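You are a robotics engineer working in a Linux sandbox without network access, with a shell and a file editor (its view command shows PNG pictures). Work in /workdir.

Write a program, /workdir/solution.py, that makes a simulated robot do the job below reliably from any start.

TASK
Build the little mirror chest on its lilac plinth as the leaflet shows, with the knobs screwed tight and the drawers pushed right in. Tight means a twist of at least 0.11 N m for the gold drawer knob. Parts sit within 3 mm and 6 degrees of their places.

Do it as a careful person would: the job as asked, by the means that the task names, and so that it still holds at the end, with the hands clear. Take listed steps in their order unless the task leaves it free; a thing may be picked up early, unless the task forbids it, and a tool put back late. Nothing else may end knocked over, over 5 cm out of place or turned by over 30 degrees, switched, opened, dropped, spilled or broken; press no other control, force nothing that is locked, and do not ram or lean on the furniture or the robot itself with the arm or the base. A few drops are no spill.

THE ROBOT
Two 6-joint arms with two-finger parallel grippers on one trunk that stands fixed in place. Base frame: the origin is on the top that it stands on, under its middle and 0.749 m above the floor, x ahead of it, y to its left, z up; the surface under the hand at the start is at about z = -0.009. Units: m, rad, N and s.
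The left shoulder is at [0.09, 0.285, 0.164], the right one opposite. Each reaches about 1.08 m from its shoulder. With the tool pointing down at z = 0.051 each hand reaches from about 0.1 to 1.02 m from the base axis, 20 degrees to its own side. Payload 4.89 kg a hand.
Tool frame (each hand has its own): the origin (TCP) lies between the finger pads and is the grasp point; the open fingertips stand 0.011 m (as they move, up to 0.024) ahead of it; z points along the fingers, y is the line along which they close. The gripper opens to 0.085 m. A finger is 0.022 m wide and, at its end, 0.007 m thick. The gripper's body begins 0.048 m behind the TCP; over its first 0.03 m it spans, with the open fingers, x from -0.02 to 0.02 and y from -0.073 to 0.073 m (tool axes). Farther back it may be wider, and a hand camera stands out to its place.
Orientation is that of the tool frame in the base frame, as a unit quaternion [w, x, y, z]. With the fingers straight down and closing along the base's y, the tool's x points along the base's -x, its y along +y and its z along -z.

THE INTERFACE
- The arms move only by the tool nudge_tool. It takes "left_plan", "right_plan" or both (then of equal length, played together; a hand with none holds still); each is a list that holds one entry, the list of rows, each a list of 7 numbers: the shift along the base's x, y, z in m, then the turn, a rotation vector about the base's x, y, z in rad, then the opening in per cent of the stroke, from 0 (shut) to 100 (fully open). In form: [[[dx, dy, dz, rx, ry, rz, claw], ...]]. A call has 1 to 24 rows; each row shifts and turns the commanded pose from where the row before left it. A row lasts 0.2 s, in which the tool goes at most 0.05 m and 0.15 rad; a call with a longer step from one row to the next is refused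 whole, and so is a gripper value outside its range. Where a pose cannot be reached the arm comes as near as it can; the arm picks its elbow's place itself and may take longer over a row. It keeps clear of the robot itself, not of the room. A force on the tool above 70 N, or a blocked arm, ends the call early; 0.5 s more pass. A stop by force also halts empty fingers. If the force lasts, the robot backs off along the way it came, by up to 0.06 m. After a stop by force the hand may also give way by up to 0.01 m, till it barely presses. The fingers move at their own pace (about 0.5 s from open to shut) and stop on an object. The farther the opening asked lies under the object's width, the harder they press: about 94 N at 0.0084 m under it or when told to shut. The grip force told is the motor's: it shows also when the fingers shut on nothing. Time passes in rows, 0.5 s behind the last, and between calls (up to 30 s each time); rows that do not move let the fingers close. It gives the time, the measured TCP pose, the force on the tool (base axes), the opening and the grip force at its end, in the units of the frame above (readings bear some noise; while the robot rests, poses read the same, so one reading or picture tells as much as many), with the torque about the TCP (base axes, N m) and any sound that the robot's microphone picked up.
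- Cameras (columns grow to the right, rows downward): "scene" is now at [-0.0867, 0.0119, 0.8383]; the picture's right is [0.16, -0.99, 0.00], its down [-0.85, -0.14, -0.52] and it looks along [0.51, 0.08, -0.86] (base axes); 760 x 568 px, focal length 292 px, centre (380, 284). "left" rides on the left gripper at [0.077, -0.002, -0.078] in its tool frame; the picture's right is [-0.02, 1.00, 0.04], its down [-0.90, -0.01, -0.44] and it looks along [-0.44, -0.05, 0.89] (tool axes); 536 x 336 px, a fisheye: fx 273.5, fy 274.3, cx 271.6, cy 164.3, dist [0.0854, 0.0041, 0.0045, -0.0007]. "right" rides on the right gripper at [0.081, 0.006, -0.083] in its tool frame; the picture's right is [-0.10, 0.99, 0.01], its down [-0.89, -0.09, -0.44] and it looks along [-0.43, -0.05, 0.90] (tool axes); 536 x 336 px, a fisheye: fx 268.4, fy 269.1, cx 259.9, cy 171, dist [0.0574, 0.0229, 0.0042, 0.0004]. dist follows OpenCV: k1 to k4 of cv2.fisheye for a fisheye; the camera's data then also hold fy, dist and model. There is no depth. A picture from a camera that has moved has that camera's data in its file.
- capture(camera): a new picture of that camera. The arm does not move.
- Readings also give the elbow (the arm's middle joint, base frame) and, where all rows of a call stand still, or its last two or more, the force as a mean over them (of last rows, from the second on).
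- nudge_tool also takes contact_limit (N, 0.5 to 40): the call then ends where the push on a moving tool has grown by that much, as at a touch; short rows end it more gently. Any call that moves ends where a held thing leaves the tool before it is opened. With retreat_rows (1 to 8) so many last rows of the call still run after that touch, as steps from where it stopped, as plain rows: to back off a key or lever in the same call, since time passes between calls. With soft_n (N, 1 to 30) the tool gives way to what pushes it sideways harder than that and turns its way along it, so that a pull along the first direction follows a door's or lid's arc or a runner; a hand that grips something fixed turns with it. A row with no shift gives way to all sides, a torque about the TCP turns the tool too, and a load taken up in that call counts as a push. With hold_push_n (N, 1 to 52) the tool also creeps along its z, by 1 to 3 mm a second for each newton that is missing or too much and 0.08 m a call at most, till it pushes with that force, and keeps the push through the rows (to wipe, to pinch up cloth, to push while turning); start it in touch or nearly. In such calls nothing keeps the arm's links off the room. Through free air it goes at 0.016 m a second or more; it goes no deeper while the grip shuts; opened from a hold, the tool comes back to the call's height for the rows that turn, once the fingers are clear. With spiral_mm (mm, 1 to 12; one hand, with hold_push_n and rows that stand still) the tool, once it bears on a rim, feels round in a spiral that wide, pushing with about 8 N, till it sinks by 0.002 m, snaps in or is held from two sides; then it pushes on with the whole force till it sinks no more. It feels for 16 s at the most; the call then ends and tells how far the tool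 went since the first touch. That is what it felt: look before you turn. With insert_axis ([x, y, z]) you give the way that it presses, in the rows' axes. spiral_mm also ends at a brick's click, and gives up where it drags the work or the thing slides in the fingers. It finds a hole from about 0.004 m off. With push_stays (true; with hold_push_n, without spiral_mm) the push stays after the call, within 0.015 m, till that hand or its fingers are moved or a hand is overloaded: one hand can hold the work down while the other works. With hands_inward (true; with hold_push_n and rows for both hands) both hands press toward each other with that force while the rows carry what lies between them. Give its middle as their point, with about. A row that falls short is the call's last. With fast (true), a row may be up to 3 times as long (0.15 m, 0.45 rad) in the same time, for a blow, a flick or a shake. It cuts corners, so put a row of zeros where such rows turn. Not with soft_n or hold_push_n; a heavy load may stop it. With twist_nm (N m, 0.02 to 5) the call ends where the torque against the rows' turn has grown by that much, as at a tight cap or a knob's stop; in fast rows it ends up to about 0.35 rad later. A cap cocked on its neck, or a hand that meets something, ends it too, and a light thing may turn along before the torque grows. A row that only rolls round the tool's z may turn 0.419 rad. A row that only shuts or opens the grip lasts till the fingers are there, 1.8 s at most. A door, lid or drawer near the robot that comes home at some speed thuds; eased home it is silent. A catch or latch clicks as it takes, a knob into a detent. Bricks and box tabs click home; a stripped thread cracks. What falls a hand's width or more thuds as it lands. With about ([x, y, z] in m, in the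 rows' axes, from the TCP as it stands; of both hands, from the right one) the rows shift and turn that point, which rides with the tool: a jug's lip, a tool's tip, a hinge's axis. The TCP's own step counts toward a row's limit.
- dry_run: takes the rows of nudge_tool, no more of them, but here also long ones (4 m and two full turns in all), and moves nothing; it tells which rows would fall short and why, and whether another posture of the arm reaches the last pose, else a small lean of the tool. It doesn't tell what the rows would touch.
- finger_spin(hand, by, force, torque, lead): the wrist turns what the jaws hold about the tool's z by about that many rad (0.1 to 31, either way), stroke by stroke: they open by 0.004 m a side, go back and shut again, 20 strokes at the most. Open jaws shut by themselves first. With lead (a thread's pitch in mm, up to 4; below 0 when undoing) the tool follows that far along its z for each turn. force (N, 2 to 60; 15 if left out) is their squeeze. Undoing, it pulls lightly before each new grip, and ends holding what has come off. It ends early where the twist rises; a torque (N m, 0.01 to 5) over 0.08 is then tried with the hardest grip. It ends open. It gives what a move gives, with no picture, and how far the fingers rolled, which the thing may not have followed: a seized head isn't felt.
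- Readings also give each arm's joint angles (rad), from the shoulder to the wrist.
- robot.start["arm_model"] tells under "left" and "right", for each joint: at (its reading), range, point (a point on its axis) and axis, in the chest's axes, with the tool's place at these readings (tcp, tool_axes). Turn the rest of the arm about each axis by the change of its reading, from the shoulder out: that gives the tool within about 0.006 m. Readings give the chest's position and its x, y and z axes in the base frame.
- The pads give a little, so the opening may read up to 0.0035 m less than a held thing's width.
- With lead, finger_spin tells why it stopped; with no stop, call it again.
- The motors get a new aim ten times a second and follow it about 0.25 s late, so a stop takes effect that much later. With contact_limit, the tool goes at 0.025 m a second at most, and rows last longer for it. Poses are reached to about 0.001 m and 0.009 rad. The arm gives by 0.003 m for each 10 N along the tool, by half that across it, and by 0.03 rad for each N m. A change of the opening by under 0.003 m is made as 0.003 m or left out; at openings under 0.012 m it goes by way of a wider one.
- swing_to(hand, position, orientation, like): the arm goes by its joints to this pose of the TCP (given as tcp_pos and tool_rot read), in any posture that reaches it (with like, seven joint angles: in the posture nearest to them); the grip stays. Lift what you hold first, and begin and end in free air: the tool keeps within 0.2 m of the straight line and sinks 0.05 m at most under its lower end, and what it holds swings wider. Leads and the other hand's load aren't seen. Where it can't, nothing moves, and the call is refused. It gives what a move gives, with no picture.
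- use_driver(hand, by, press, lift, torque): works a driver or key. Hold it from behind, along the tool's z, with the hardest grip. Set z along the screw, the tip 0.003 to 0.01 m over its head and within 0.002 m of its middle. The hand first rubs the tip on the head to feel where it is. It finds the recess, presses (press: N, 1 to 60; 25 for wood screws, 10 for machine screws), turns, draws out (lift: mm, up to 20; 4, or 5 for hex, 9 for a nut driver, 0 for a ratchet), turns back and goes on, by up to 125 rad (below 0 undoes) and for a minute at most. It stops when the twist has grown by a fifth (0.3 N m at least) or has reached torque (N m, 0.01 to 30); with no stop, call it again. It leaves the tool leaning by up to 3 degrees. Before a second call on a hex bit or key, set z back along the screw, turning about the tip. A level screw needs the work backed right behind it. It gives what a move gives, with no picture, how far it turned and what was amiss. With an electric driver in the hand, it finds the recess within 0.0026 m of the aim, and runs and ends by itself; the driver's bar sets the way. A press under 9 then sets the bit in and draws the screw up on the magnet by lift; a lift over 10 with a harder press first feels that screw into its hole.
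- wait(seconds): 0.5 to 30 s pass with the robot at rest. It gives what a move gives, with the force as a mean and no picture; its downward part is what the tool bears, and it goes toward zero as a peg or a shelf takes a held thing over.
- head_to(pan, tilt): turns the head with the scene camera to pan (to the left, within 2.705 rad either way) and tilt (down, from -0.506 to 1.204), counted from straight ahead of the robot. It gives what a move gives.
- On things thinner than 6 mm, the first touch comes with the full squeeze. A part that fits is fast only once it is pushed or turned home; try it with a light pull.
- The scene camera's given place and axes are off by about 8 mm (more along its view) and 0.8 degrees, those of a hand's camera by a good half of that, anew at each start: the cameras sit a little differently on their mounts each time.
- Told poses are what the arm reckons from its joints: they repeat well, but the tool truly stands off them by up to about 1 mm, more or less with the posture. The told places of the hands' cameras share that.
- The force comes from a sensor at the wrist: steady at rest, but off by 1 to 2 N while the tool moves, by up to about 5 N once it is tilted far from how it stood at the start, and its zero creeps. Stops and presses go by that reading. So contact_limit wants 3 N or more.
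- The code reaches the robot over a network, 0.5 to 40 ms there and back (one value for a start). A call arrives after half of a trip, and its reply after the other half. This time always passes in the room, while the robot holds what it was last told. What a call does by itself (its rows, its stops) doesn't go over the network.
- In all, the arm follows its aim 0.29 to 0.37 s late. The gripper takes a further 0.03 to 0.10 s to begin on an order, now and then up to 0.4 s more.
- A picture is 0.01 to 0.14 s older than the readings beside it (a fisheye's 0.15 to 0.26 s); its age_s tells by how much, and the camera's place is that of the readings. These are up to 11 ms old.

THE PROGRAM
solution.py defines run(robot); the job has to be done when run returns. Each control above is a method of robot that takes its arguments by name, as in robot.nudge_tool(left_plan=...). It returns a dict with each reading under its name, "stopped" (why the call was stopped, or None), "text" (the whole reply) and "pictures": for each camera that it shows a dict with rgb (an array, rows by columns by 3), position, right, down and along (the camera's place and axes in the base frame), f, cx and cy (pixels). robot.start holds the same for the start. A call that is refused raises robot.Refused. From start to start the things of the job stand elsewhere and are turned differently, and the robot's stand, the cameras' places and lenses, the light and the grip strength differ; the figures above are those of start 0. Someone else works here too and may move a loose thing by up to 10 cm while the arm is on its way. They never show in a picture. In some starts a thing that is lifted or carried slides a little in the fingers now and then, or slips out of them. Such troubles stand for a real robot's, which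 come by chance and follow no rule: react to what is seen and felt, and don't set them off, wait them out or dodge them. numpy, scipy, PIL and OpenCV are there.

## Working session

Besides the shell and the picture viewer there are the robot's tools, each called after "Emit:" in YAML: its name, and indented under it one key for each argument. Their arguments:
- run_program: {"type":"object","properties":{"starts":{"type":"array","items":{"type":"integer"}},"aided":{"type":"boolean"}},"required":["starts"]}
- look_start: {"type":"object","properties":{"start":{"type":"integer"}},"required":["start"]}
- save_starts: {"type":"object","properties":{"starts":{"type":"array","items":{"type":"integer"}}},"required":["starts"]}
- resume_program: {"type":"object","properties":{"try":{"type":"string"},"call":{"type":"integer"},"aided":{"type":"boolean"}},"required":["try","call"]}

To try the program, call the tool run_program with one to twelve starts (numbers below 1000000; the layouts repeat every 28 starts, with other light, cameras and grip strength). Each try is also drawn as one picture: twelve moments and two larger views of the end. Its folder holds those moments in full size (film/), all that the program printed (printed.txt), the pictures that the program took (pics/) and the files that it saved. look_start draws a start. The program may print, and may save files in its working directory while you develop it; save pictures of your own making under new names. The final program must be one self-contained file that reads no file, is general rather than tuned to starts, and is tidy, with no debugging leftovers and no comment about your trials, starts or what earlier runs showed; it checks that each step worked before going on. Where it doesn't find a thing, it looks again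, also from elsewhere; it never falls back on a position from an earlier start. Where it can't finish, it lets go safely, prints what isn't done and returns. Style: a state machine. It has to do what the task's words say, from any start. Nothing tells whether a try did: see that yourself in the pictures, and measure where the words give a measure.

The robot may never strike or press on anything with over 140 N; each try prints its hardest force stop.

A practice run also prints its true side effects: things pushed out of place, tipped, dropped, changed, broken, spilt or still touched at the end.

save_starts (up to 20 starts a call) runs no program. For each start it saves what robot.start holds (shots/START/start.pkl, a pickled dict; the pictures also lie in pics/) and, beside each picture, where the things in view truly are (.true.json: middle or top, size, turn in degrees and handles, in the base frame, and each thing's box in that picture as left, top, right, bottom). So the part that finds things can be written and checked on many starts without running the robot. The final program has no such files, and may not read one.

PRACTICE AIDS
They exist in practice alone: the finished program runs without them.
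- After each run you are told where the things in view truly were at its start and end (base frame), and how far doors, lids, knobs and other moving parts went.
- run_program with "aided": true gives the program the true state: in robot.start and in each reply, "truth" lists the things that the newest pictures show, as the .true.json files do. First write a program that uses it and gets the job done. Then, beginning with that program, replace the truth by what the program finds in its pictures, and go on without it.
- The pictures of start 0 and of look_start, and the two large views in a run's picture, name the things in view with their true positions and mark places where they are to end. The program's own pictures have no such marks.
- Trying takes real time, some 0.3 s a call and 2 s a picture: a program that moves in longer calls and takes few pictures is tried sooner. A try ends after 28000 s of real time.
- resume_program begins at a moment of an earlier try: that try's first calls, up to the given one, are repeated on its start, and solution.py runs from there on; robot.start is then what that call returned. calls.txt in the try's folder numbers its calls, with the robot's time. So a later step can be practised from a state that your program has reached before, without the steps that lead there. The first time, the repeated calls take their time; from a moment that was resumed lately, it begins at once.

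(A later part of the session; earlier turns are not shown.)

```bash
cd /workdir && cat src/h_plans.py
```

```text
# ------------------------------------------------------------------ planning

Plan = namedtuple("Plan", "cost arm part grip pick hold goal place", defaults=[None] * 3)
Strokes = namedtuple("Strokes", "swing first last pressing")
HOVER, PICK_GAP, RELEASE_GAP = 0.1, 16 * MM, 8 * MM
KNOB_OUT, KNOB_STANDOFF = 4 * MM, 24 * MM


def cheapest(plans):
    return min((plan for plan in plans if plan.cost < np.inf), key=lambda plan: plan.cost, default=None)


def backed(tools, distances):
    """Each tool pose drawn back along its fingers by each of the distances."""
    return np.reshape(tools, (-1, 1, 4, 4)) @ pose(-np.multiply.outer(distances, EZ))


def awkwardness(desk, arm, ways, width):
    """How tight and how strained each way (a few tool poses) is; infinite if it is blocked."""
    costs = np.full(len(ways), np.inf)
    usable = ways[:, 0, 2, 2] < -0.3
    if usable.any():
        usable[usable] = desk.clearance(arm, ways[usable, 0], width) > MM
    if usable.any():
        tools = ways[usable].reshape(-1, 4, 4)
        gaps = desk.clearance(arm, tools, width).reshape(usable.sum(), -1)
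        margins = arm.linkage.solve(tools)[1].reshape(gaps.shape).min(1)
        cost = (8 * MM / gaps.clip(MM, 15 * MM)).mean(1) + 0.3 / margins.clip(0.05, 0.8)
        costs[usable] = np.where(gaps.min(1) > MM, cost, np.inf)
    return costs


def picks(desk, part, pairs=None):
    """The ways to take a part from where it is, with these pairs of an arm and a grip or with any."""
    for arm, grip in pairs or itertools.product(desk.arms, part.kind.grips):
        tools = part.pose @ part.twins @ part.tool_for(grip)
        costs = awkwardness(desk, arm, backed(tools, (0, 0.012, 0.03, 0.06, HOVER)), grip.width * part.scale + PICK_GAP)
        tool = tools[costs.argmin()]
        refuges = costs.min() < np.inf and min(len(desk.refuges(arm, way)) for way in backed(tool, (0, HOVER))[0])
        if refuges:
            yield Plan(costs.min() + grip.cost + norm(part.middle - arm.linkage.base) + 3 / refuges, arm, part, grip, tool)


def put_down(desk, plan, goal):
    """The plan, completed by letting the part go at the goal."""
    part = plan.part
    tools = part.twins @ part.tool_for(plan.grip)
    coming = goal @ pose(np.multiply.outer((0.012, 0.04, 0.08), EZ)) @ tools[:, None]
    ways = np.concatenate([backed(goal @ tools, (0, 0.03, 0.07)), coming], 1)
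    costs = awkwardness(desk.without(part), plan.arm, ways, plan.grip.width * part.scale + RELEASE_GAP)
    return plan._replace(cost=plan.cost + costs.min(), hold=inverse(tools[costs.argmin()]), goal=goal)


def put_in(desk, chest, plan, place):
    """The plan, completed by fitting the part into its place."""
    goal, kind = chest.goal(place), place.kind
    plan = put_down(desk, plan, goal @ pose(EZ * kind.short))._replace(goal=goal, place=place)
    if plan.cost < np.inf and kind.name == "drawer":
        others = desk.without(plan.part, *chest.things).things
        if any(overlaps(plan.part.placed(goal @ pose(EZ * out)), others, -8 * MM) for out in (0.03, 0.1)):
            return plan._replace(cost=np.inf)
    if plan.cost < np.inf and kind.name == "knob":
        swing = strokes(desk.without(plan.part), chest, plan.arm, goal, plan.hold).swing
        return plan._replace(cost=plan.cost + 4 * (80 * DEG / swing - 1) if swing > 25 * DEG else np.inf)
    return plan


def swung(goal, hold, angles, out):
    """The tool's poses as it turns a knob clockwise by the angles, that far out from its goal."""
    return goal @ pose(EZ * out) @ turned(-np.multiply.outer(angles, EZ)) @ inverse(hold)


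def strokes(desk, chest, arm, goal, hold):
    """The widest swing with which the arm can turn a knob while the other hand presses on the top."""
    angles = np.arange(-70, 71, 10) * DEG
    near, far = swung(goal, hold, angles, KNOB_OUT), swung(goal, hold, angles, KNOB_STANDOFF)
    free = np.abs(near[:, 2, 1]) < np.sin(45 * DEG)
    for tools, room in ((near, 2 * MM), (far, 7 * MM)):
        free[free] = desk.clearance(arm, tools[free], 29 * MM) > room
    best = Strokes(0.0, 0.0, 0.0, None)
    for pressing in pressings(desk, desk.other(arm), chest.named("top")[0].part) if free.any() else ():
        clear = free.copy()
        for tools in (near, far):
            clear[clear] = desk.among([]).clearance(arm, tools[clear], 29 * MM, beside=hand_at(pressing, 0)) > 5 * MM
        for run in ndimage.find_objects(ndimage.label(clear)[0]):
            if np.ptp(angles[run]) > best.swing + DEG:
                best = Strokes(np.ptp(angles[run]), *angles[run][[0, -1]], pressing)
        if (clear == free).all():
            break
    return best


def pressings(desk, arm, top):
    """The poses in which the arm's shut fingers can bear on the chest's top."""
    spots = [(x, y, z) for x in (0, -35, 35) for y, z in ((-11, 8), (19, 26))]
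    tools = np.array([top.at(*spot) @ facing(EZ * fingertip(0), closing, -EZ)
                      for spot in spots for closing in (EX, -EX, EY, -EY)])
    return tools[awkwardness(desk, arm, backed(tools, (0.012, 0.06)), 0) < 3]


def drawer_pushes(desk, chest, place):
    """The ways to push a drawer home with the fingertips on its face."""
    drawer = chest.model(place)
    for arm, grip in itertools.product(desk.arms, DRAWER_PUSHES):
        tool = drawer.tool_for(grip)
        way = drawer.pose @ pose(np.multiply.outer((0.004, 0.02, 0.05), EZ)) @ tool
        cost = awkwardness(desk.without(place.part), arm, way[None], grip.width)[0]
        yield Plan(cost + grip.cost + sum(apart(arm.aim, way[0])), arm, drawer, grip, way[0], inverse(tool), drawer.pose, place)


def patch(half_length, front, back):
    """Points just above the desk that cover a rectangle (mm) around the plinth."""
    xs, ys = np.linspace(-half_length, half_length, half_length // 11), np.linspace(front, back, (back - front) // 22)
    return tips(xs, ys) + EZ * 8 * MM


class Site:
    """Where the chest is to be built: the hands need room and reach at its front."""

    FOOT, AROUND, APRON = patch(105, -47, 47), patch(150, -90, 90), patch(115, -190, -90)
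    LEAST_COST, HANDY = 5.5, 4.0

    def __init__(self, desk, chest):
        self.desk, self.chest = desk, chest
        start = chest.plinth.pose
        spots = np.vstack([level_grid((0.2, -0.04), (0.39, 0.2), start[2, 3], 0.03).reshape(-1, 3), start[:3, 3]])
        turns = turned(np.multiply.outer(np.arange(-175, 180, 14) * DEG, EZ)) @ pose(axes=start[:3, :3])
        sites = np.array([start, *(pose(spot) @ turn for spot in spots for turn in turns)])
        queue = sorted((effort + self.LEAST_COST, k, False) for k, effort in enumerate(self.efforts(sites)))
        while queue and queue[0][0] < np.inf:
            cost, k, worked_out = heapq.heappop(queue)
            self.pose = sites[k]
            if not worked_out:
                heapq.heappush(queue, (cost - self.LEAST_COST + self.work_cost(), k, True))
            elif (self.reached or self.drag()) and all(self.set_aside(part, picks(desk, part)) for part in self.in_the_way()):
                note("site", rel(start, self.pose), cost, [part.kind.name for part in self.in_the_way()])  #!
                return
        note("site: none")  #!
        self.pose = start

    @property
    def movable(self):
        """The parts that lie on the desk itself."""
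        racks = [thing for thing in self.desk.things if thing.shape in RACKS]
        return [part for part in self.desk.without(*self.chest.things, *racks).things if not overlaps(part, racks, 0)]

    def swept(self, site):
        return apply(between(self.chest.plinth.pose, site, 10), self.FOOT * self.chest.scale).reshape(-1, 3)

    def efforts(self, sites):
        """What it takes to bring the plinth to each site and to clear the room there."""
        start, movable = self.chest.plinth.pose, self.movable
        distances, angles = apart(start, sites)
        efforts = 1.5 * (np.arange(len(sites)) > 0) + distances / 0.1 + angles / (90 * DEG)
        swept, around, apron = np.array([self.swept(site) for site in sites]), apply(sites, self.AROUND), apply(sites, self.APRON)
        for thing in self.desk.without(*self.chest.things).things + self.desk.fixtures:
            passing, beside, ahead = (thing.gap(points, 0.015).min(1) for points in (swept, around, apron))
            if thing in movable:
                efforts += 1.2 * ((passing < 0.015) | (np.minimum(beside, ahead) < 0.005))
            else:
                efforts[1:][((passing < passing[0] - 0.004) | (beside < 0.005))[1:]] = np.inf
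        return efforts

    def preview(self, keep=()):
        """The desk and the chest at the site with its walls and top on; of the movable parts, those to keep."""
        chest = Chest(self.chest.plinth.placed(self.pose))
        for place in chest.places[:6]:
            place.part = chest.model(place)
        return self.desk.among(self.desk.without(*self.chest.things, *self.movable).things + chest.things + list(keep)), chest

    @staticmethod
    def puts(desk, chest, place):
        for arm, grip in itertools.product(desk.arms, place.kind.grips):
            yield put_in(desk, chest, Plan(0.0, arm, chest.model(place), grip, None), place)

    def work_cost(self):
        """How awkward the outer knobs and drawers are to fit at the site."""
        desk, chest = self.preview()
        cost = 0.0
        for place in chest.named("knob")[::2] + chest.named("drawer")[::2]:
            if cost < np.inf:
                cost += min(plan.cost for plan in self.puts(desk, chest, place))
        return cost

    def drag(self):
        """A plan to slide the plinth to the site by its long wall, or None."""
        start, site, wall = self.chest.plinth.pose, self.pose, self.chest.model(self.chest.places[0])
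        desk = self.desk.without(*self.movable, *self.chest.things)
        plans = []
        for arm, grip in itertools.product(desk.arms, wall.kind.grips[:6]):
            tool = wall.pose @ wall.tool_for(grip)
            way = np.array([start, *between(start, site, 18)]) @ inverse(start) @ tool
            cost = awkwardness(desk, arm, np.vstack([way, *backed(way[[0, -1]], [HOVER])])[None], grip.width + PICK_GAP)[0]
            plans.append(Plan(cost + grip.cost, arm, self.chest.places[0].part, grip, tool, inverse(tool) @ start, site))
        return cheapest(plans)

    @property
    def reached(self):
        distance, angle = apart(self.chest.plinth.pose, self.pose)
        return distance < 0.01 and angle < 5 * DEG

    def in_the_path(self):
        """The parts that the plinth would run into."""
        return [part for part in self.movable if not self.reached and part.gap(self.swept(self.pose), 0.02).min() < 0.015]

    def in_the_way(self):
        """The parts in the plinth's path, and those that could not be taken from beside the chest."""
        desk, around = self.preview()[0], apply(self.pose, self.AROUND)
        return self.in_the_path() + [part for part in self.movable if part.gap(around, 0.06).min() < 0.05
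                                     and not any(plan.cost < self.HANDY for plan in picks(desk, part))]

    def in_front(self):
        """The parts in front of the chest, nearest first."""
        mouth = apply(self.pose, patch(105, -130, -60))
        gaps = {part: part.gap(mouth, 0.1).min() for part in self.movable}
        return [part for part in sorted(gaps, key=gaps.get) if gaps[part] < 0.1]

    def free_spots(self, part):
        """Poses in which the part could stand on the desk, clear of the work and the other things; best first."""
        cell, low = 0.01, np.array([-0.1, -0.55])
        grid = level_grid(low, (0.8, 0.7), self.desk.height + 6 * MM, cell)
        claimed = np.vstack([self.swept(self.pose), apply(self.pose, np.vstack([self.AROUND, self.APRON]))])
        room = np.min([spatial.KDTree(claimed).query(grid)[0],
                       *(thing.gap(grid, 0.06) for thing in self.desk.without(part).things + self.desk.fixtures)], 0)
        spots = pose(level_grid((0.08, -0.4), (0.62, 0.5), self.desk.height, 0.035).reshape(-1, 1, 3))
        spots = (spots @ np.array(spins((0, 0, 0), 1 if part.kind.name == "knob" else 10))).reshape(-1, 4, 4)
        cells = np.round((apply(spots, part.shape.cover)[..., :2] - low) / cell).astype(int)
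        gaps = room[cells[..., 0], cells[..., 1]].min(1)
        order = np.argsort(norm(spots[:, :3, 3] - part.middle) - 8 * gaps)
        return spots[order[gaps[order] > 0.02]]

    def set_aside(self, part, takes):
        """A plan that puts the part on a free spot from which it can go on to its place, or None."""
        desk, chest = self.preview()
        place = next(place for place, real in zip(chest.places, self.chest.places) if real.kind is part.kind and not real.part)
        onward = sorted(self.puts(desk.without(place.part), chest, place), key=lambda plan: plan.cost + plan.grip.cost)
        onward = [(plan.arm, plan.grip) for plan in onward[:4] if plan.cost < np.inf]
        later = self.desk if part.shape is TOP else self.preview(self.movable)[0]
        takes = sorted(takes, key=lambda plan: plan.cost)[:8]
        for spot in self.free_spots(part)[:200] if takes and onward else ():
            if any(plan.cost - plan.grip.cost < self.HANDY for plan in picks(later.without(part), part.placed(spot), onward)):
                plan = cheapest(put_down(self.desk, take, spot) for take in takes)
                if plan:
                    return plan
        return None
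```

```bash
cd /workdir && cat src/j_skills.py
```

```text
# ------------------------------------------------------------------ handling the parts

class Handling:
    """Carries out a plan: takes a part, and sets it down again."""

    def __init__(self, lookout, plan):
        self.lookout, self.desk, self.chest = lookout, lookout.desk, lookout.chest
        self.plan, self.arm, self.part, self.place = plan, plan.arm, plan.part, plan.place
        self.span = plan.grip.width * plan.part.scale

    def look(self):
        return self.lookout.eyes.look(self.arm.side)

    def hover(self):
        """Bring the open hand before the part; gives the view from there."""
        plan, arm = self.plan, self.arm
        self.desk.make_way(arm, backed([plan.pick, plan.goal @ inverse(plan.hold)], (0, HOVER)))
        arm.opening = self.span + PICK_GAP
        self.desk.travel(arm, plan.pick @ pose(-EZ * HOVER))
        return self.look()

    def pinch(self, tool):
        arm = self.arm
        arm.settle(tool @ pose(-EZ * HOVER * 0.7))
        if arm.glide(tool, 0.12, contact_limit=8):
            raise Trouble(f"the fingers met something on their way to the {self.part.kind.name}")
        arm.settle(tool)
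        arm.grip(0)
        note("  grip", mm(arm.width), mm(self.span), r1(arm.force))  #!
        if not -4 * MM < arm.width - self.span < 2 * MM:
            raise Trouble(f"the {self.part.kind.name} is not between the fingers")

    def take(self):
        """Lift the part; tells False if it has moved, so that the plan is out of date."""
        plan, arm, part = self.plan, self.arm, self.part
        part.pose = plan.pick @ plan.hold
        self.lookout.see_part(part, [self.hover()], slack(3, 3, 1, 0.7), slack(14, 14, 1, 0.7))
        distance, angle = apart(plan.pick, part.pose @ inverse(plan.hold))
        if distance > 6 * MM or angle > 10 * DEG:
            return False
        self.plan = plan._replace(pick=part.pose @ inverse(plan.hold))
        self.pinch(self.plan.pick)
        arm.load, arm.hold, arm.span = part, plan.hold, arm.width
        arm.follow(arm.line(arm.aim, pose(EZ * 0.02) @ arm.aim, 0.2))
        return True

    def let_go(self):
        self.arm.load = None
        self.arm.grip(self.span + RELEASE_GAP)
        self.arm.back_off()

    def set_down(self, goal):
        arm = self.arm
        self.desk.travel(arm, pose(EZ * 0.04) @ goal @ inverse(arm.hold))
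        arm.settle(pose(EZ * 0.02) @ goal @ inverse(arm.hold))
        arm.glide(pose(-EZ * 0.03) @ arm.aim, 0.045, contact_limit=4)
        note("  set down", rel(goal, self.part.pose))  #!
        self.part.pose = goal
        self.let_go()
        self.lookout.see_part(self.part, [self.look()], slack(3, 3, 1, 0.7), slack(14, 14, 1, 0.7))

    def deliver(self):
        self.set_down(self.plan.goal)

    def put_back(self):
        self.set_down(self.plan.pick @ self.plan.hold)

    def break_off(self):
        """Get the hand clear after a step has failed."""
        if self.arm.lost_load:
            self.lookout.forget(self.arm.load)
            self.arm.load = None
        if not self.arm.load and self.desk.clearance(self.arm, self.arm.tool, self.arm.width)[0] < 0.02:
            self.arm.grip(max(self.arm.opening, self.arm.width + RELEASE_GAP))
            self.arm.back_off()


class Dragging(Handling):
    """Slides the plinth across the desk by its long wall."""

    def deliver(self):
        chest, arm, tool = self.chest, self.arm, inverse(self.plan.hold)
        self.lookout.see_chest([self.hover()])
        self.pinch(chest.plinth.pose @ tool)
        stopped = arm.play(arm.line(chest.plinth.pose, self.plan.goal, 0.3) @ tool, contact_limit=15)
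        move_all(chest.things, arm.tool @ inverse(chest.plinth.pose @ tool))
        self.let_go()
        self.lookout.see_chest([self.look()])
        if stopped:
            raise Trouble("the plinth did not slide freely")


class Pushing(Handling):
    """Pushes a drawer home. Once it is there, the whole chest slides on a little."""

    def tool_at(self, out):
        return self.chest.goal(self.place) @ pose(EZ * out) @ inverse(self.plan.hold)

    def deliver(self):
        arm, out = self.arm, self.chest.standing_out(self.place)
        self.desk.make_way(arm, [self.tool_at(0), self.tool_at(0.05)])
        arm.opening = self.plan.grip.width
        self.desk.travel(arm, self.tool_at(out + 0.025))
        self.lookout.see_chest([self.look()], but=self.place.part)
        arm.settle(self.tool_at(out + 6 * MM))
        arm.glide(self.tool_at(-2.5 * MM), 0.06, contact_limit=12)
        arm.glide(self.tool_at(8 * MM))
        self.place.part.pose = self.chest.goal(self.place)
        self.place.pushes += 1
        arm.back_off()


class Fitting(Handling):
    """Fits a part into its place, and tries again a little to the side if it does not go in."""

    OFFSETS = np.array([(0, 0), (0, 0.8), (0, -0.8), (0.9, 0), (-0.9, 0), (1.7, 0.4), (-1.7, -0.4)]) * MM

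    def __init__(self, lookout, plan):
        super().__init__(lookout, plan)
        self.depth = self.part.kind.depth * self.part.scale
        self.lead, self.views = 4 * MM + self.depth / 10, []

    @property
    def goal(self):
        return self.chest.goal(self.place)

    @property
    def left(self):
        """How far the part still has to go."""
        return (inverse(self.goal) @ self.part.pose)[2, 3]

    def tool_at(self, out, up=0.0):
        return self.goal @ pose((0, up, out)) @ inverse(self.arm.hold)

    def measure(self, across=True):
        """See where the chest stands, and how the part sits in the fingers, if asked also from the side."""
        lookout, view = self.lookout, self.look()
        self.views.append(view)
        lookout.see_chest(self.views)
        way = [self.tool_at(self.depth), *backed(self.tool_at(self.part.kind.short), (0, 0.07))[0]]
        side = lookout.look_across(self.arm, apply(self.goal, EZ * (self.depth + 0.02)), way) if across else []
        lookout.see_load(self.arm, [view, *side])

    def size_up(self, tools, across=True):
        """Measure from each of the poses, and see how the parts sit that are to take this one."""
        self.views = []
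        for tool in tools[:-1]:
            if self.desk.reach(self.arm, tool):
                self.measure(across=False)
        self.desk.travel(self.arm, tools[-1])
        self.measure(across)
        for host in self.chest.mouths(self.place)[1]:
            if host is not self.chest.plinth:
                start = host.pose  #!
                fit([host], self.views, self.desk.things, slack(0.7, 0.7, 0.3))
                note("  host", rel(start, host.pose))  #!

    def line_up(self, offset):
        """Bring the part's tips before the mouths of its seat, as near as the motors' resolution allows."""
        arm, part, axes = self.arm, self.part, self.goal[:3, :3]
        targets = self.chest.mouths(self.place)[0] + axes @ [*offset, self.lead]
        for _ in range(4):
            points, exact = part.to_world(part.kind.tips), step_between(part.pose, self.goal)[3:]
            turns = (np.round(exact / Arm.RESOLUTION[3:]) + list(itertools.product((-1, 0, 1), repeat=3))) * Arm.RESOLUTION[3:]
            misses = targets - apply(turned(turns, arm.tool[:3, 3]), points)
            shifts = np.round(misses.mean(1) / Arm.RESOLUTION[:3]) * Arm.RESOLUTION[:3]
            errors = np.abs((misses - shifts[:, None]) @ axes * [1, 1, 0.25]).max((1, 2))
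            k = np.argmin(errors + 0.008 * norm(turns - exact))
            if np.abs((targets - points) @ axes * [1, 1, 0.25]).max() < max(0.3 * MM, errors[k] + 0.1 * MM):
                break
            arm.nudge(np.r_[shifts[k], turns[k]])
        note("  lined up", _, mm(offset), mm((part.to_world(part.kind.tips) - targets)[[0, -1]] @ axes))  #!

    def push(self, out, limit):
        """Move the part straight on till it is that far out of its place, or bears on something."""
        self.arm.rest()
        self.arm.glide(pose(self.goal[:3, 2] * (out - self.left)) @ self.arm.aim, 0.045, contact_limit=limit)
        note("  pushed", rel(self.goal, self.part.pose), r1(self.arm.force))  #!

    def draw_out(self):
        self.arm.settle(pose(self.goal[:3, 2] * max(0.0, self.depth + self.lead - self.left)) @ self.arm.aim)

    def deliver(self):
        self.approach()
        for offset in self.OFFSETS:
            if self.attempt(offset):
                return self.finish()
            self.draw_out()
            self.views = []
        raise Trouble(f"the {self.part.kind.name} does not go into its place")

    def finish(self):
        self.place.part = self.part
        self.let_go()

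    def break_off(self):
        super().break_off()
        if self.arm.load and apart(self.goal @ pose(EZ * self.left), self.part.pose)[0] < 0.01:
            self.draw_out()


class Seating(Fitting):
    """Lowers a part into its slots or onto its pegs."""

    @property
    def entered(self):
        return self.left < max(0.4 * self.depth, self.depth - 8 * MM)

    def approach(self):
        asides = (0.09, -0.09, 0) if self.part.kind.name == "top" else (0,)
        self.size_up([self.tool_at(self.depth + 0.05) @ pose(EY * aside) for aside in asides])
        self.arm.settle(self.tool_at(self.depth + 0.03))
        if self.arm.glide(self.tool_at(self.depth + self.lead + MM), 0.12, contact_limit=5):
            raise Trouble(f"the {self.part.kind.name} met something above its place")

    def attempt(self, offset):
        self.measure()
        self.line_up(offset)
        self.push(-2 * MM, 5)
        if not self.entered:
            self.push(-3 * MM, 9)
        firm = not any(host.shape is POST for host in self.chest.mouths(self.place)[1])
        if firm and not self.entered:
            self.arm.play([self.arm.aim] * 3, hold_push_n=15, spiral_mm=3)
            note("  spiral", rel(self.goal, self.part.pose), r1(self.arm.force))  #!
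            self.push(-2 * MM, 5)
        if self.entered and self.left > 1.5 * MM:
            self.push(-2 * MM, 8)
        return self.entered

    def finish(self):
        super().finish()
        self.part.pose = self.goal


class Sliding(Fitting):
    """Slides a drawer into its bay, as far as the fingers can follow."""

    FLOAT = 2 * MM

    def approach(self):
        self.size_up([self.tool_at(self.depth + 0.02, 0.04)])
        self.arm.settle(self.tool_at(self.depth + 0.015, self.FLOAT))

    def attempt(self, offset):
        """The chest is light: a drawer that misses pushes it along, which only a look can tell."""
        self.measure()
        self.line_up(1.5 * offset[::-1] + (0, self.FLOAT))
        self.push(self.depth - 12 * MM, 4)
        self.lookout.see_chest([self.look()])
        if self.left > self.depth - 6 * MM:
            return False
        self.push(self.part.kind.short, 5)
        return self.left < self.depth - 0.03

    def finish(self):
        left = self.left
        super().finish()
        self.part.pose = self.goal @ pose(EZ * left)


class Screwing(Fitting):
    """Screws a knob onto its drawer while the other hand holds the chest down.

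    The hand is too bulky to lie along the stud, so it slants and swings round it, stroke by stroke.
    """

    SNUG, TIGHT, FIRM, MOST_TWIST = 0.11, 0.22, 0.35, 0.6
    LONG_THREAD, MOST_TURN = 48, 70

    def __init__(self, lookout, plan):
        super().__init__(lookout, plan)
        self.helper, self.strokes, self.stud = self.desk.other(self.arm), None, None

    def swing(self, start, end, out):
        """The tool's way between two points of the stroke (0 to 1), with the knob that far out."""
        shares = np.linspace(start, end, 2 + int(abs(end - start) * self.strokes.swing / 0.12))
        return swung(self.stud, self.arm.hold, self.strokes.first + shares * self.strokes.swing, out)

    def tool_in_stroke(self, where, out):
        return self.swing(where, where, out)[0]

    def wrench(self):
        """The force and the torque on the tool, in the stud's frame."""
        arm = self.arm
        torque = arm.reading("moment") + np.cross(arm.tool[:3, 3] - self.stud[:3, 3], arm.force)
        return (np.array([arm.force, torque]) @ self.stud[:3, :3]).ravel()

    def feel(self, axis, steps, force):
        """Creep against an axis of the stud till that force is felt; tells whether it was."""
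        self.arm.rest()
        idle = self.wrench()
        for _ in range(steps):
            self.arm.play([pose(-self.stud[:3, axis] * MM) @ self.arm.aim] * 3)
            note("   feel", axis, rel(self.stud, self.arm.tool @ self.arm.hold)[:3], r1(self.wrench() - idle)[:3])  #!
            if (self.wrench() - idle)[axis] > force:
                return True
        return False

    def plan_strokes(self):
        self.stud = self.goal
        self.strokes = strokes(self.desk.without(self.part), self.chest, self.arm, self.goal, self.arm.hold)
        note("  strokes", r1(np.array(self.strokes[:3]) / DEG))  #!
        if self.strokes.swing < 15 * DEG:
            raise Trouble("there is no room to turn the knob")

    def approach(self):
        helper = self.helper
        self.size_up([self.tool_at(0.045)], across=False)
        self.plan_strokes()
        helper.opening = 0.0
        self.desk.travel(helper, pose(EZ * 0.03) @ self.strokes.pressing)
        helper.settle(pose(EZ * 4 * MM) @ self.strokes.pressing)
        idle, helper.busy = helper.force, True
        helper.play([helper.aim] * 10, hold_push_n=28, push_stays=True)
        note("  pressing", r1(helper.force - idle), rel(self.strokes.pressing, helper.tool))  #!
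        if (helper.force - idle)[2] < 15:
            raise Trouble("the chest could not be held down")
        self.size_up([self.tool_in_stroke(0.5, KNOB_STANDOFF)], across=False)
        self.arm.follow(self.swing(0.5, 1, KNOB_STANDOFF))

    def attempt(self, offset):
        """Start the thread. If it has caught, the drawer follows a pull and then bears the knob."""
        arm, mouth = self.arm, self.chest.mouths(self.place)[0][0]
        self.stud = self.goal @ pose(np.r_[apply(inverse(self.goal), mouth)[:2] + 1.3 * offset, 0])
        arm.follow(self.swing(1, 0, 0.016))
        arm.settle(self.tool_in_stroke(0, self.depth + 2 * MM))
        self.feel(2, 12, 5)
        out = (inverse(self.stud) @ arm.aim @ arm.hold)[2, 3]
        touch = (inverse(self.stud) @ self.part.pose)[2, 3] + 0.5 * MM
        arm.follow(self.swing(0, 1, out))
        self.stud = self.stud @ pose(EZ * (touch - KNOB_OUT))
        arm.glide(self.tool_in_stroke(1, self.depth + 3 * MM), 0.1)
        caught = self.feel(1, 4, 2.5)
        arm.glide(self.tool_in_stroke(1, self.depth + 3 * MM))
        return caught

    @property
    def progress(self):
        """Where in the stroke the tool stands."""
        x, y = (inverse(self.stud) @ self.arm.aim @ self.arm.hold)[:2, 0]
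        return (np.arctan2(-y, x) - self.strokes.first) / self.strokes.swing

    def regrip(self, opening):
        self.arm.arrive(self.swing(self.progress, 0, KNOB_OUT))
        self.arm.grip(opening)

    def release(self):
        """Open the fingers; tells the twist that the knob bore till then."""
        loaded = self.wrench()
        self.arm.grip(self.arm.span + RELEASE_GAP)
        note("   stroke", r1(self.progress, 2), r1(loaded - self.wrench(), 2))  #!
        return (loaded - self.wrench())[5]

    def stroke(self):
        """Turn the knob on with a light grip, which slips before the thread can suffer."""
        self.regrip(self.arm.span - 3.5 * MM)
        path = [*self.swing(0, 1, KNOB_OUT)[1:], *self.swing(1, 1, KNOB_OUT)]
        stopped = self.arm.play(path, twist_nm=self.MOST_TWIST)
        return max(self.release(), self.SNUG * stopped)

    def tighten(self):
        """Turn the knob on with a full grip, in small steps, till it resists firmly."""
        self.regrip(0)
        self.arm.rest()
        idle = self.wrench()
        for angle in np.arange(2, 24, 2) * DEG:
            self.arm.play([self.tool_in_stroke(angle / self.strokes.swing, KNOB_OUT)] * 3)
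            note("   tighten", r1(self.wrench() - idle, 2))  #!
            if (self.wrench() - idle)[5] > self.FIRM:
                break
        return self.release()

    def finish(self):
        arm, place = self.arm, self.place
        arm.glide(self.tool_in_stroke(1, KNOB_OUT), 0.1)
        place.part, place.fault, arm.load, self.part.pose = self.part, "is not tight", None, self.goal
        arm.grip(arm.span + RELEASE_GAP)
        for turn in np.arange(0, self.MOST_TURN, self.strokes.swing):
            if (self.stroke() >= self.SNUG or turn > self.LONG_THREAD) and self.tighten() > self.TIGHT:
                place.fault = None
                break
        self.break_off()

    def break_off(self):
        super().break_off()
        if self.helper.busy:
            self.helper.busy = False
            self.helper.back_off()
```

```bash
cd /workdir && cat dev/hooks.py dev/load.py dev/show.py dev/sum.py dev/knobs.py dev/build.py dev/top.py; ls runs | tail -20; ls runs/025_start2; ls shots | head -40
```

```text
# ---- development hooks
import pickle,time,io,base64,zlib,traceback,os
np.set_printoptions(suppress=True,linewidth=220,legacy="1.25")
_G=globals(); _S=dict(calls=0,n=0,link=None)
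def _names(): return {**{k:v for k,v in _G.items() if isinstance(v,(type,Shape))and not k.startswith('_') and k!='Rotation'},**{'kind '+k:v for k,v in KINDS.items()}}
def _dump(b):
    ids={id(v):k for k,v in _names().items()}; ids[id(b.link.robot)]='robot'; f=io.BytesIO()
    class P(pickle.Pickler):
        def persistent_id(s,o): return ids.get(id(o)) or ('none' if isinstance(o,View) else None)
    r=b.link.readings; b.link.readings={k:v for k,v in r.items() if k not in('pictures',)}
    P(f).dump(b); b.link.readings=r; return zlib.compress(f.getvalue())
def _load(data,robot):
    N={**_names(),'robot':robot,'none':None}
    class U(pickle.Unpickler):
        def persistent_load(s,k): return N[k]
    return U(io.BytesIO(zlib.decompress(data))).load()
def mm(v,d=1): return np.round(np.asarray(v,float)*1000,d).tolist()
def r1(v,d=1): return np.round(np.asarray(v,float),d).tolist()
def rel(a,b):
    s=step_between(pose(),inverse(a)@b); return mm(s[:3])+r1(s[3:]/DEG)
def note(*a):
    with open('log.txt','a') as f: print('%5.0f #%d'%(_S['link'].readings['time'] if _S['link'] else 0,_S['calls']),*[round(float(x),2) if isinstance(x,(float,np.floating)) else x for x in a],file=f)
def said(r): return ' | '.join(l for l in r.get('text','').split('\n') if l.strip() and not l.startswith(('time','left_','right_','chest','head','left joints','right joints','taken')))
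_call=Link.call
def _counted(self,control,**k):
    _S['link']=self; _S['calls']+=1; r=_call(self,control,**k); t=said(r)
    if t: note('   said:',t.replace('the force on the tool changed by as much as was asked','TOUCH').replace("; the commanded pose now lies on the row's line, as far along as the tool got",'')[:300])
    return r
Link.call=_counted
_look=Eyes.look
def _kept(self,name):
    v=_look(self,name); os.makedirs('.',exist_ok=True); v.number=_S['calls']
    with open('shots.pkl','ab') as f:
        P=dict(v.picture); P['rgb']=cv2.imencode('.png',np.asarray(P['rgb']))[1]
        pickle.dump((v.number,name,{**{k:x for k,x in self.link.readings.items() if k not in('pictures','arm_model','text')},'pictures':{name:P}},_dump(_S['b']) if 'b' in _S else None),f)
    return v
Eyes.look=_kept
def checkpoint(b,state):
    _S.update(b=b,state=state); note('==',state)
    with open('states.pkl','ab') as f: pickle.dump((_S['calls'],state,_dump(b)),f)
def restore(robot):
    calls,state,data=pickle.loads(base64.b64decode(RESUME)); b=_load(data,robot); _S.update(calls=calls,b=b,link=b.link); b.link.readings.update(robot.start); return b,state
TRUE={'short':'short wall','long':'long wall','chest top':'top','floral':'drawer','post':'post','pane':'pane','rail':'rail','knob':'knob'}
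def true_pose(t): return pose([*t['centre'][:2],t['foot_top_z'][0]])@turned(EZ*t['yaw']*DEG)
def why(d,arm,T,width,**k):
    q,m=arm.linkage.solve(T[None]); c=d.clearance(arm,T,width,**k)[0]
    if m[0]<=0: return 'reach %s'%r1(q[0],2)
    gaps,things,beside=Desk.last; names=['desk','desk-wrist']+[n+x for n in [['pole','plateL','plateR','corner','leaflet'][d.fixtures.index(t)] if t in d.fixtures else 'hand2' if t is beside else getattr(getattr(t,'kind',0),'name','rack/plinth') for t in things] for x in('','-arm')]+['hand-self','hand-other','arm-other','wrist-self']
    i=int(np.argmin([g.min() for g in gaps])); return '%s[%d] %.0f'%(names[i],gaps[i].argmin(),c*1000) if c<.03 else 'ok'
def no_way(d,arm,goal):
    w=max(arm.width,arm.opening); load=arm.load and arm.load.placed(arm.hold); o=d.other(arm)
    for n,T in(('from',arm.aim),('to',goal)):
        note('no way',arm.side,n,mm(T[:3,3],0),r1(T[:3,2]),[why(d,arm,d.lifted(T,h,w,load),w,load=load) for h in(-1,.012,.06,.135)],'| beside',why(d,arm,T,w,load=load,beside=o.hand),len(d.refuges(arm,T)))
    note('no way: other can go',[d.route(o,p,arm.hand) is not None for p in d.refuges(arm,[goal,arm.aim])[:4]],o.busy)
"""exec solution.py (dev build) and give access to saved states/shots"""
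import os,sys; os.environ['OMP_NUM_THREADS']='1'; sys.path.insert(0,'/workdir/dev'); os.chdir('/workdir')
import glob
from build import records
from mont import mont
from fake import Fake,truth_of
exec(compile(''.join(open(f).read() for f in sorted(glob.glob('/workdir/src/*.py'))+['/workdir/dev/hooks.py']+[f'/workdir/dev/{x}' for x in os.environ.get('EXTRA','').split(',') if x]),'sol','exec'))
note=lambda *a:print(*[round(float(x),2) if isinstance(x,(float,np.floating)) else x for x in a])
unpack=_load
def rundir(run): return glob.glob(f'/workdir/runs/{run}')[0]
def state(run,calls): return _load([s for s in records(rundir(run)+'/states.pkl') if s[0]<=calls][-1][2],None)
def shots(run): return {r[0]:r for r in records(rundir(run)+'/shots.pkl')}
def view_of(rec,after=None):
    """the view, and the builder as it was when the picture was taken (or at record `after`)"""
    n,name,r,data=rec; b=_load((after or rec)[3],None); P=dict(r['pictures'][name]); P['rgb']=cv2.imdecode(P['rgb'],1); b.link.readings.update(r,pictures={name:P})
    v=b.lookout.eyes.view(name); v.number=n; return v,b
def draw(view,things,others=(),k=2,box=None):
    x0,y0,w,h=box or (0,0,*view.image.shape[1::-1]); im=cv2.resize(np.asarray(view.picture['rgb'])[y0:y0+h,x0:x0+w],None,fx=k,fy=k,interpolation=cv2.INTER_CUBIC)
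    for t in things:
        for u in view.edges(t,list(dict.fromkeys([*things,*others])),1).pixels-[x0,y0]: cv2.circle(im,tuple(int(x) for x in np.round(((u+.5)*k-.5)*8)),6,(0,255,0),-1,cv2.LINE_AA,3)
    return im
if __name__=='__main__':
    S=shots(sys.argv[1]); idx=eval(sys.argv[2])
    mont([cv2.imdecode(S[i][2]['pictures'][S[i][1]]['rgb'],1) for i in idx],int(sys.argv[3]),'my/v.png',float(sys.argv[4]),list(idx),True)
"""python3 dev/show.py cols scale RUN:SHOT[:x,y,w,h] ... draws the load (as fitted afterwards) or the chest"""
import sys; sys.path.insert(0,'/workdir/dev')
from load import *
ims=[]
for a in sys.argv[3:]:
    run,n,*bx=a.split(':'); S=shots(run); ns=sorted(S); n=int(n); v,b=view_of(S[n]); nxt=unpack(S[ns[min(ns.index(n)+1,len(ns)-1)]][3],None); T=[]
    for arm,arm2 in zip(b.desk.arms,nxt.desk.arms):
        if arm.load: T.append(arm.load.placed(arm.tool@arm2.hold))
    others=[t for t in b.desk.things if all(t is not arm.load for arm in b.desk.arms)]
    if os.environ.get('ALL'): T+=others
    if os.environ.get('NONE'): T=[]
    ims.append(draw(v,T,others,int(sys.argv[2]),eval(bx[0]) if bx else None))
mont(ims,int(sys.argv[1]),'my/v.png',1,[a.split(':')[1] for a in sys.argv[3:]],True)
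"""compact summary of runs: python3 dev/sum.py '025_*'"""
import sys,re,ast,glob
for run in sys.argv[1:]:
  for d in sorted(glob.glob(f'/workdir/runs/{run}')):
    out=[]; ev=[]; cur=''
    for l in open(d+'/log.txt'):
        w=l.split(); L=[ast.literal_eval(x) for x in re.findall(r'\[[-0-9., e]*\]',l)] if w[2] in('load','part','chest','seated?') else []
        if w[2]=='plan': cur=w[4]; out.append({'Handling':'~','Dragging':'DRAG','Pushing':'push'}.get(w[3],'')+(w[4][:2] if w[3] not in('Dragging','Pushing') else ''))
        elif w[2]=='lined': out[-1]+='.'
        elif w[2]=='spiral': out[-1]+='@'
        elif w[2]=='TROUBLE': ev.append(w[1]+' !'+' '.join(w[3:])[:70]); out and out.__setitem__(-1,out[-1]+'!')
        elif w[2]=='load' and (max(map(abs,L[0][:3]))>2 or max(map(abs,L[0][3:]))>2 or float(w[3])<.6): ev.append(f'{w[1]} load {cur} {w[3]}/{w[4]} {L[0][0]},{L[0][2]},{L[0][4]}d')
        elif w[2]=='part' and (max(map(abs,L[0][:3]))>4 or max(map(abs,L[0][3:]))>6 and cur!='knob'): ev.append(f'{w[1]} part {cur} {L[0][:2]},{L[0][5]}d')
        elif w[2]=='chest' and L and len(L[0])>5 and max(map(abs,L[0][:3]))>5: ev.append(f'{w[1]} chest {L[0][:2]},{L[0][5]}d')
        elif w[2] in('forget',) or 'anew' in l: ev.append(' '.join(w[1:])[:50])
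        elif w[2]=='said:' and re.search('heard|leant|struck|left the tool|blocked|above 70|slid',l): ev.append(w[1]+' '+' '.join(w[3:])[:80])
    print(d.split('_')[-1],w[0]+'s',' '.join(out)); 
    for e in ev[:int(__import__('os').environ.get('N',8))]: print('    ',e)
import sys,re,ast,glob
for run in sys.argv[1:]:
  for d in sorted(glob.glob(f'/workdir/runs/{run}')):
    print('---',d.split('/')[-1]); on=False; last=None
    for l in open(d+'/log.txt'):
        w=l.split()
        if w[2]=='plan': on=w[3]=='Screwing'
        if not on or w[2] in('==','chest','host','part'): continue
        L=[ast.literal_eval(x) for x in re.findall(r'\[[-0-9., e]*\]',l)]
        key=w[2]+(w[3] if w[2]=='feel' else '')
        if key!=last: print(('\n'+w[1]+' ' if w[2]=='plan' else '| ')+key,end=' ')
        last=key
        if w[2]=='feel': k=int(w[3]); print('%.1f:%.1f'%(L[0][k],L[1][k]),end=' ')
        elif w[2]=='stroke': print(('S' if float(w[3])<.9 else '')+'%d'%round(100*L[0][5]),end=' ')
        elif w[2]=='tighten': print('%d'%round(100*L[0][5]),end=' ')
        elif w[2]=='load': print(w[3],L[0][0],L[0][2],end=' ')
        elif w[2] in('grip','seated?'): print(*w[3:5],end=' ')
        elif w[2]=='pressing': print(L[0][2],end=' ')
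        else: print(' '.join(w[3:])[:90],end=' ')
    print()
"""python3 dev/build.py final | EXP.py [RUN CALL|STATE_INDEX]"""
import sys,glob,pickle,base64,re
src=''.join(open(f).read() for f in sorted(glob.glob('/workdir/src/*.py')))
def records(path):
    with open(path,'rb') as f:
        while True:
            try: yield pickle.load(f)
            except EOFError: return
if __name__=='__main__':
    if sys.argv[1]=='final': src=''.join(l for l in src.splitlines(True) if not l.rstrip().endswith('#!'))
    else:
        src+=open('/workdir/dev/hooks.py').read()+'\nRESUME=None\n'
        if len(sys.argv)>2:
            S=[s for s in records(glob.glob(f'/workdir/runs/{sys.argv[2]}/states.pkl')[0]) if s[0]==int(sys.argv[3])][-1 if len(sys.argv)<5 else int(sys.argv[4])]; print('resume',S[:2])
            src+='RESUME=%r\n'%base64.b64encode(pickle.dumps(S))
        src+=''.join(open('/workdir/dev/'+f).read() for f in sys.argv[1].split(',') if f!='dev')
        if len(sys.argv)>2 and sys.argv[1]=='dev': src+='def run(robot):\n    b,state=restore(robot); b.run(State[state])\n'
    compile(src,'solution.py','exec'); open('/workdir/solution.py','w').write(src)
"""top view of the desk model: python3 dev/top.py RUN:CALL ... -> my/v.png"""
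from load import *
import load
def topview(b,k=620,label=''):
    im=np.full((int(.9*k),int(1.3*k),3),255,np.uint8); P=lambda p:np.round(np.c_[(.7-p[...,1].ravel())*k,(.8-p[...,0].ravel())*k]).astype(np.int32)
    for t in b.desk.fixtures+b.desk.things:
        for m,h,f in zip(t.shape.middles,t.shape.halves,t.shape.full):
            if f: cv2.polylines(im,[cv2.convexHull(P(t.to_world(m+h*CORNERS)))],True,(0,0,0) if t in b.desk.things else (150,150,150),1,cv2.LINE_AA)
        if t.shape in (DRAWER,PLINTH) and t.pose[2,2]>.9: cv2.arrowedLine(im,*map(tuple,P(np.array([t.at()[:3,3],t.at(0,45 if t.shape is DRAWER else -90)[:3,3]]))),(255,0,0),1,cv2.LINE_AA)
    if b.site: cv2.polylines(im,[cv2.convexHull(P(apply(b.site.pose,Site.FOOT)))],True,(0,160,0),1,cv2.LINE_AA)
    for a in b.desk.arms: cv2.circle(im,tuple(P(a.tool[:3,3])[0]),5,(0,0,255),-1)
    cv2.putText(im,label,(5,20),0,.7,(200,0,0),2); return im
if __name__=='__main__':
    mont([topview(state(a.split(':')[0],int((a+':9999').split(':')[1])),430,a) for a in sys.argv[1:]],3,'my/v.png',1)
fake17
fake18
fake19
fake2
fake20
fake21
fake22
fake23
fake24
fake25
fake26
fake27
fake3
fake39
fake4
fake5
fake6
fake7
fake8
fake9
calls.txt
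film
film.png
log.txt
pics
printed.txt
shots.pkl
solution.py
states.pkl
0
1
10
12
13
14
15
16
17
18
19
2
20
21
22
23
24
25
26
27
3
39
4
5
6
7
8
9
```

```bash
cd /workdir && N=14 python3 dev/sum.py '025_*'
```

```text
start0 1970s lo. DRAG sh. sh. sh. sh. to. dr. push dr. push ~dr dr. push kn kn kn po. po. pa. ra. push
     #82 !not found: short wall
     #112 !not found: short wall
     #127 load long 0.87/2 1.5,-3.0,0.0d
     #209 load short 0.88/2 1.5,-5.3,-0.2d
     #237 load short 0.88/2 1.7,-4.9,0.1d
     #266 load short 0.79/2 -0.6,-3.8,-0.4d
     #298 load short 0.8/2 1.1,-3.4,0.0d
start1 1894s lo. sh. sh. sh. sh. to. dr. push ~ra dr. push ~dr dr. push kn kn push kn push po. po. pa. ra.
start12 1353s lo. DRAG sh. sh. sh. sh. to.!!!! dr. push ~dr dr. push ~dr dr. push kn! kn! ~ra! ~ra! ~ra! ~ra! ~ra! ~ra! ~ra!
     #92 !not found: drawer, knob
     #129 !not found: drawer
     #387 !not found: drawer
     #417 !not found: drawer
     #450 !not found: drawer
     #480 !not found: drawer
     #838 !the right arm fell short of its aim
     #842 !the right arm fell short of its aim
     #845 !the right arm fell short of its aim
     #846 !the right arm fell short of its aim
     #847 !the right arm fell short of its aim
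     #850 !the right arm fell short of its aim
     #853 !the right arm fell short of its aim
     #854 !the right arm fell short of its aim
start2 632s lo. DRAG sh. sh. sh!!!!!!!! sh!
     #100 load long 0.9/2 0.7,7.6,-0.1d
     #147 load short 0.86/2 -1.4,3.8,0.5d
     #205 heard: thud | stopped in row 12 (right hand): the held thing left the tool; the 
     #205 !the short wall slipped out of the fingers
     #205 forget short wall [309.0, 224.0, 151.0]
     #243 !not found: short wall
     #274 !not found: short wall
     #304 !not found: short wall
     #334 !not found: short wall
     #364 !not found: short wall
     #394 !not found: short wall
     #424 !not found: short wall
     #464 !the short wall is not between the fingers
start22 694s 
     #91 the left upper arm leant on something, up to 129 N | hardest press of base, trun
     #91 !the left arm was stopped on its way: stopped in row 21 (left hand): th
     #92 the left upper arm leant on something, up to 33 N | hardest press of base, trunk
     #128 the left upper arm leant on something, up to 160 N | hardest press of base, trun
     #128 !the left arm was stopped on its way: stopped in row 9 (left hand): the
     #129 the left upper arm leant on something, up to 69 N | hardest press of base, trunk
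     #160 the left upper arm leant on something, up to 135 N | hardest press of base, trun
     #160 !the left arm was stopped on its way: stopped in row 18 (left hand): th
     #161 the left upper arm leant on something, up to 67 N | hardest press of base, trunk
     #201 !not found: long wall
     #232 !not found: long wall
     #267 !not found: long wall
     #299 !not found: long wall
     #334 !not found: long wall
start3 2053s ~dr lo. DRAG sh.@ sh.@ sh. sh. to. dr. push dr. push dr. push kn push kn push kn po. po. pa. ra.
     #167 load short 0.86/2 0.5,4.0,0.2d
     #392 load drawer 0.82/2 1.4,-0.2,-2.6d
     #1124 load pane 0.45/2 0.7,-0.3,0.0d
     #1132 load pane 0.5/2 -1.0,5.5,2.6d
start39 2541s lo. sh. sh. sh. sh. to. dr. push ~ra dr. push ~dr dr. push kn kn push ~kn kn push po. po. pa. ra. push
start41 2254s lo. DRAG sh. sh. sh. sh.@ to. dr. push dr. push ~dr dr. push kn push kn push kn! kn push po. po.@ pa. ra.
     #91 !not found: knob
     #299 chest [-5.0, -8.6],0.3d
     #509 load knob 0.69/1 0.4,-1.2,4.4d
     #903 forget knob [223.0, -49.0, 7.0]
     #903 !the knob is not where it was
     #962 load knob 0.81/1 -1.1,0.1,7.3d
     #1226 load pane 0.69/2 4.5,-0.1,-0.1d
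start5 1003s lo. DRAG sh. sh. sh. sh. to. dr. push dr!!!!!!!!!
     #88 !not found: drawer
     #124 !not found: drawer
     #385 load drawer 0.76/2 -1.0,1.1,4.3d
     #421 heard: thud | stopped in row 9 (left hand): the held thing left the tool; the co
     #421 !the drawer slipped out of the fingers
     #421 forget drawer [355.0, -122.0, 184.0]
     #465 !not found: drawer
     #495 !not found: drawer
     #525 !not found: drawer
     #558 !not found: drawer
     #593 !not found: drawer
     #628 !not found: drawer
     #663 !not found: drawer
     #698 !not found: drawer
start6 1296s lo. sh. sh. sh. sh.@ DRAG to. dr. push dr. push dr. push kn push kn! kn! kn!!!!!!!
     #85 !not found: knob
     #289 chest [0.2, -15.6],-0.2d
     #364 load drawer 0.83/2 -1.7,2.2,-0.3d
     #721 part knob [5.0, 10.3],-0.0d
     #721 forget knob [157.0, -221.0, 1.0]
     #721 !the knob is not where it was
     #762 forget knob [310.0, -181.0, 1.0]
     #762 !the knob is not where it was
     #793 !the chest could not be held down
     #794 stops so far: 1 | stopped in row 2 (left hand): the arm was blocked (arm near th
     #794 !the left arm was stopped on its way: stopped in row 2 (left hand): the
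     #795 stops so far: 2 | stopped in row 1 (left hand): the arm was blocked (arm near th
     #795 !the left arm was stopped on its way: stopped in row 1 (left hand): the
     #796 stops so far: 3 | stopped in row 1 (left hand): the arm was blocked (arm near th
start7 1522s lo. DRAG sh. sh. sh. sh. to. ~dr dr. push dr. push ~kn ~dr dr. push kn kn! kn! kn! ~kn! ~kn ~kn! ~kn kn! ~kn! ~kn! ~kn kn!
     #94 !not found: knob
     #375 load drawer 0.76/2 2.8,4.0,-3.5d
     #544 load knob 0.74/1 0.5,-1.5,2.7d
     #806 forget knob [217.0, -223.0, 4.0]
     #806 !the knob is not where it was
     #815 forget knob [289.0, -294.0, 4.0]
     #815 !the knob is not where it was
     #827 !the fingers met something on their way to the knob
     #835 !the fingers met something on their way to the knob
     #857 forget knob [281.0, -312.0, 4.0]
     #857 !the knob is not where it was
     #886 forget knob [289.0, -295.0, 4.0]
     #886 !the knob is not where it was
     #901 !the knob is not between the fingers
start8 670s lo.!!!!!!!!!
     #86 !not found: short wall
     #118 !not found: short wall
     #137 load long 0.84/2 0.4,-3.2,-0.1d
     #154 !the left arm fell short of its aim
     #186 !not found: short wall
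     #216 !not found: short wall
     #249 !not found: short wall
     #279 !not found: short wall
     #309 !not found: short wall
     #339 !not found: short wall
     #369 !not found: short wall
     #399 !not found: short wall
```

```bash
cd /workdir && head -40 runs/025_start22/log.txt | cut -c1-330; sed -n 88,94p runs/025_start22/calls.txt | cut -c1-200; cat dev/t_room.py
```

```text
    0 #0 == SURVEY
   13 #8 plinth? [329.0, 211.0, 10.0] [0.4, 0.38, 0.38]
   18 #11 plinth? [126.0, -79.0, 10.0] [0.56, 0.95, 0.95]
   69 #51 cal [0.2, 0.12, 0.19, 0.15, 0.1, 0.13, 0.11, 0.14, 0.16, 0.14, 0.11, 0.1, 0.12, 0.17] 1.02 [143.3, -73.8, -5.7]
   69 #51 == SEARCH
  110 #83   chest 0.76 [0.2, -0.2, -0.3, 0.0, -0.0, 0.0]
  110 #83 racks [(0.26, [321.0, 212.0]), (0.21, [349.0, -306.0]), (0.14, [498.0, -671.0])]
  110 #83 racks [(0.64, [399.0, -286.0]), (0.36, [395.0, -242.0]), (0.26, [374.0, 232.0])]
  110 #83  in rack pane 0.62
  110 #83  in rack post 0.63
  110 #83  in rack post 0.72
  110 #83 found top [(0.92, [350.0, 218.0])]
  110 #83 found long wall []
  110 #83 found short wall [(0.48, [157.0, 164.0]), (0.33, [147.0, 199.0]), (0.42, [132.0, 247.0]), (0.45, [122.0, 289.0]), (0.42, [129.0, 256.0]), (0.36, [138.0, 226.0]), (0.39, [126.0, 274.0]), (0.5, [83.0, 121.0]), (0.42, [66.0, 176.0])]
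  131 #87  close 0.86
  134 #90  close 0.82
  139 #91    said: the left upper arm leant on something, up to 129 N | hardest press of base, trunk or arm so far: 115 N | stops so far: 1 | stopped in row 21 (left hand): the arm was blocked (upper arm on something outside); the commanded pose is now the measured one
  139 #91 TROUBLE the left arm was stopped on its way: stopped in row 21 (left hand): the arm was blocked (upper arm on something outside); the commanded pose is now the measured one
  139 #91 == RECOVER
  139 #91 == CHOOSE
  139 #91 == SEARCH
  143 #92    said: the left upper arm leant on something, up to 33 N | hardest press of base, trunk or arm so far: 115 N | stops so far: 1
  144 #93    said: hardest press of base, trunk or arm so far: 115 N | stops so far: 1
  146 #95    said: hardest press of base, trunk or arm so far: 115 N | stops so far: 1
  147 #96    said: hardest press of base, trunk or arm so far: 115 N | stops so far: 1
  149 #98    said: hardest press of base, trunk or arm so far: 115 N | stops so far: 1
  150 #99    said: hardest press of base, trunk or arm so far: 115 N | stops so far: 1
  152 #101    said: hardest press of base, trunk or arm so far: 115 N | stops so far: 1
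  153 #102    said: hardest press of base, trunk or arm so far: 115 N | stops so far: 1
  154 #104    said: hardest press of base, trunk or arm so far: 115 N | stops so far: 1
  155 #105    said: hardest press of base, trunk or arm so far: 115 N | stops so far: 1
  158 #107    said: hardest press of base, trunk or arm so far: 115 N | stops so far: 1
  159 #108    said: hardest press of base, trunk or arm so far: 115 N | stops so far: 1
  161 #110    said: hardest press of base, trunk or arm so far: 115 N | stops so far: 1
  162 #111    said: hardest press of base, trunk or arm so far: 115 N | stops so far: 1
  164 #113    said: hardest press of base, trunk or arm so far: 115 N | stops so far: 1
  165 #114    said: hardest press of base, trunk or arm so far: 115 N | stops so far: 1
  168 #116    said: hardest press of base, trunk or arm so far: 115 N | stops so far: 1
  170 #117    said: hardest press of base, trunk or arm so far: 115 N | stops so far: 1
  171 #118    said: hardest press of base, trunk or arm so far: 115 N | stops so far: 1
88 132.7 s nudge_tool
89 133.7 s wait
90 133.7 s capture
91 138.7 s nudge_tool
92 142.9 s nudge_tool
93 143.9 s wait
94 143.9 s capture
from lib import *
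def start_view(s):
    class R: pass
    R.start=pickle.load(open(f'shots/{s}/start.pkl','rb')); l=Link(R); a=[Arm(l,h) for h in SIDES]; return Eyes(l,a).view('scene')
if __name__=='__main__':
  ims=[];lab=[]
  for s,v in [(s,views_of(f'runs/013_start{s}/shots.pkl',s)[0]) for s in (3,22,15,25,16,10)]+[(s,start_view(s)) for s in [*range(11),39,*range(12,28)]]:
    sc,C=find_walls(v,-.005); im=np.array(v.picture['rgb'])
    for P in([[0,0,0],[0,-1.2,0]],[[0,0,0],[-.8,0,0]],[[0,0,0],[0,0,.5]]): cv2.line(im,*[tuple(map(int,u)) for u in v.project(apply(C,np.array(P,float)))],(0,255,0),2)
    ims.append(im[130:400,130:630]); lab.append(f'{s} {sc:.0f} {C[0,3]:.3f} {C[1,3]:.3f} {show(C)[5]}')
  mont(ims,6,'my/v.png',.62,lab)
```

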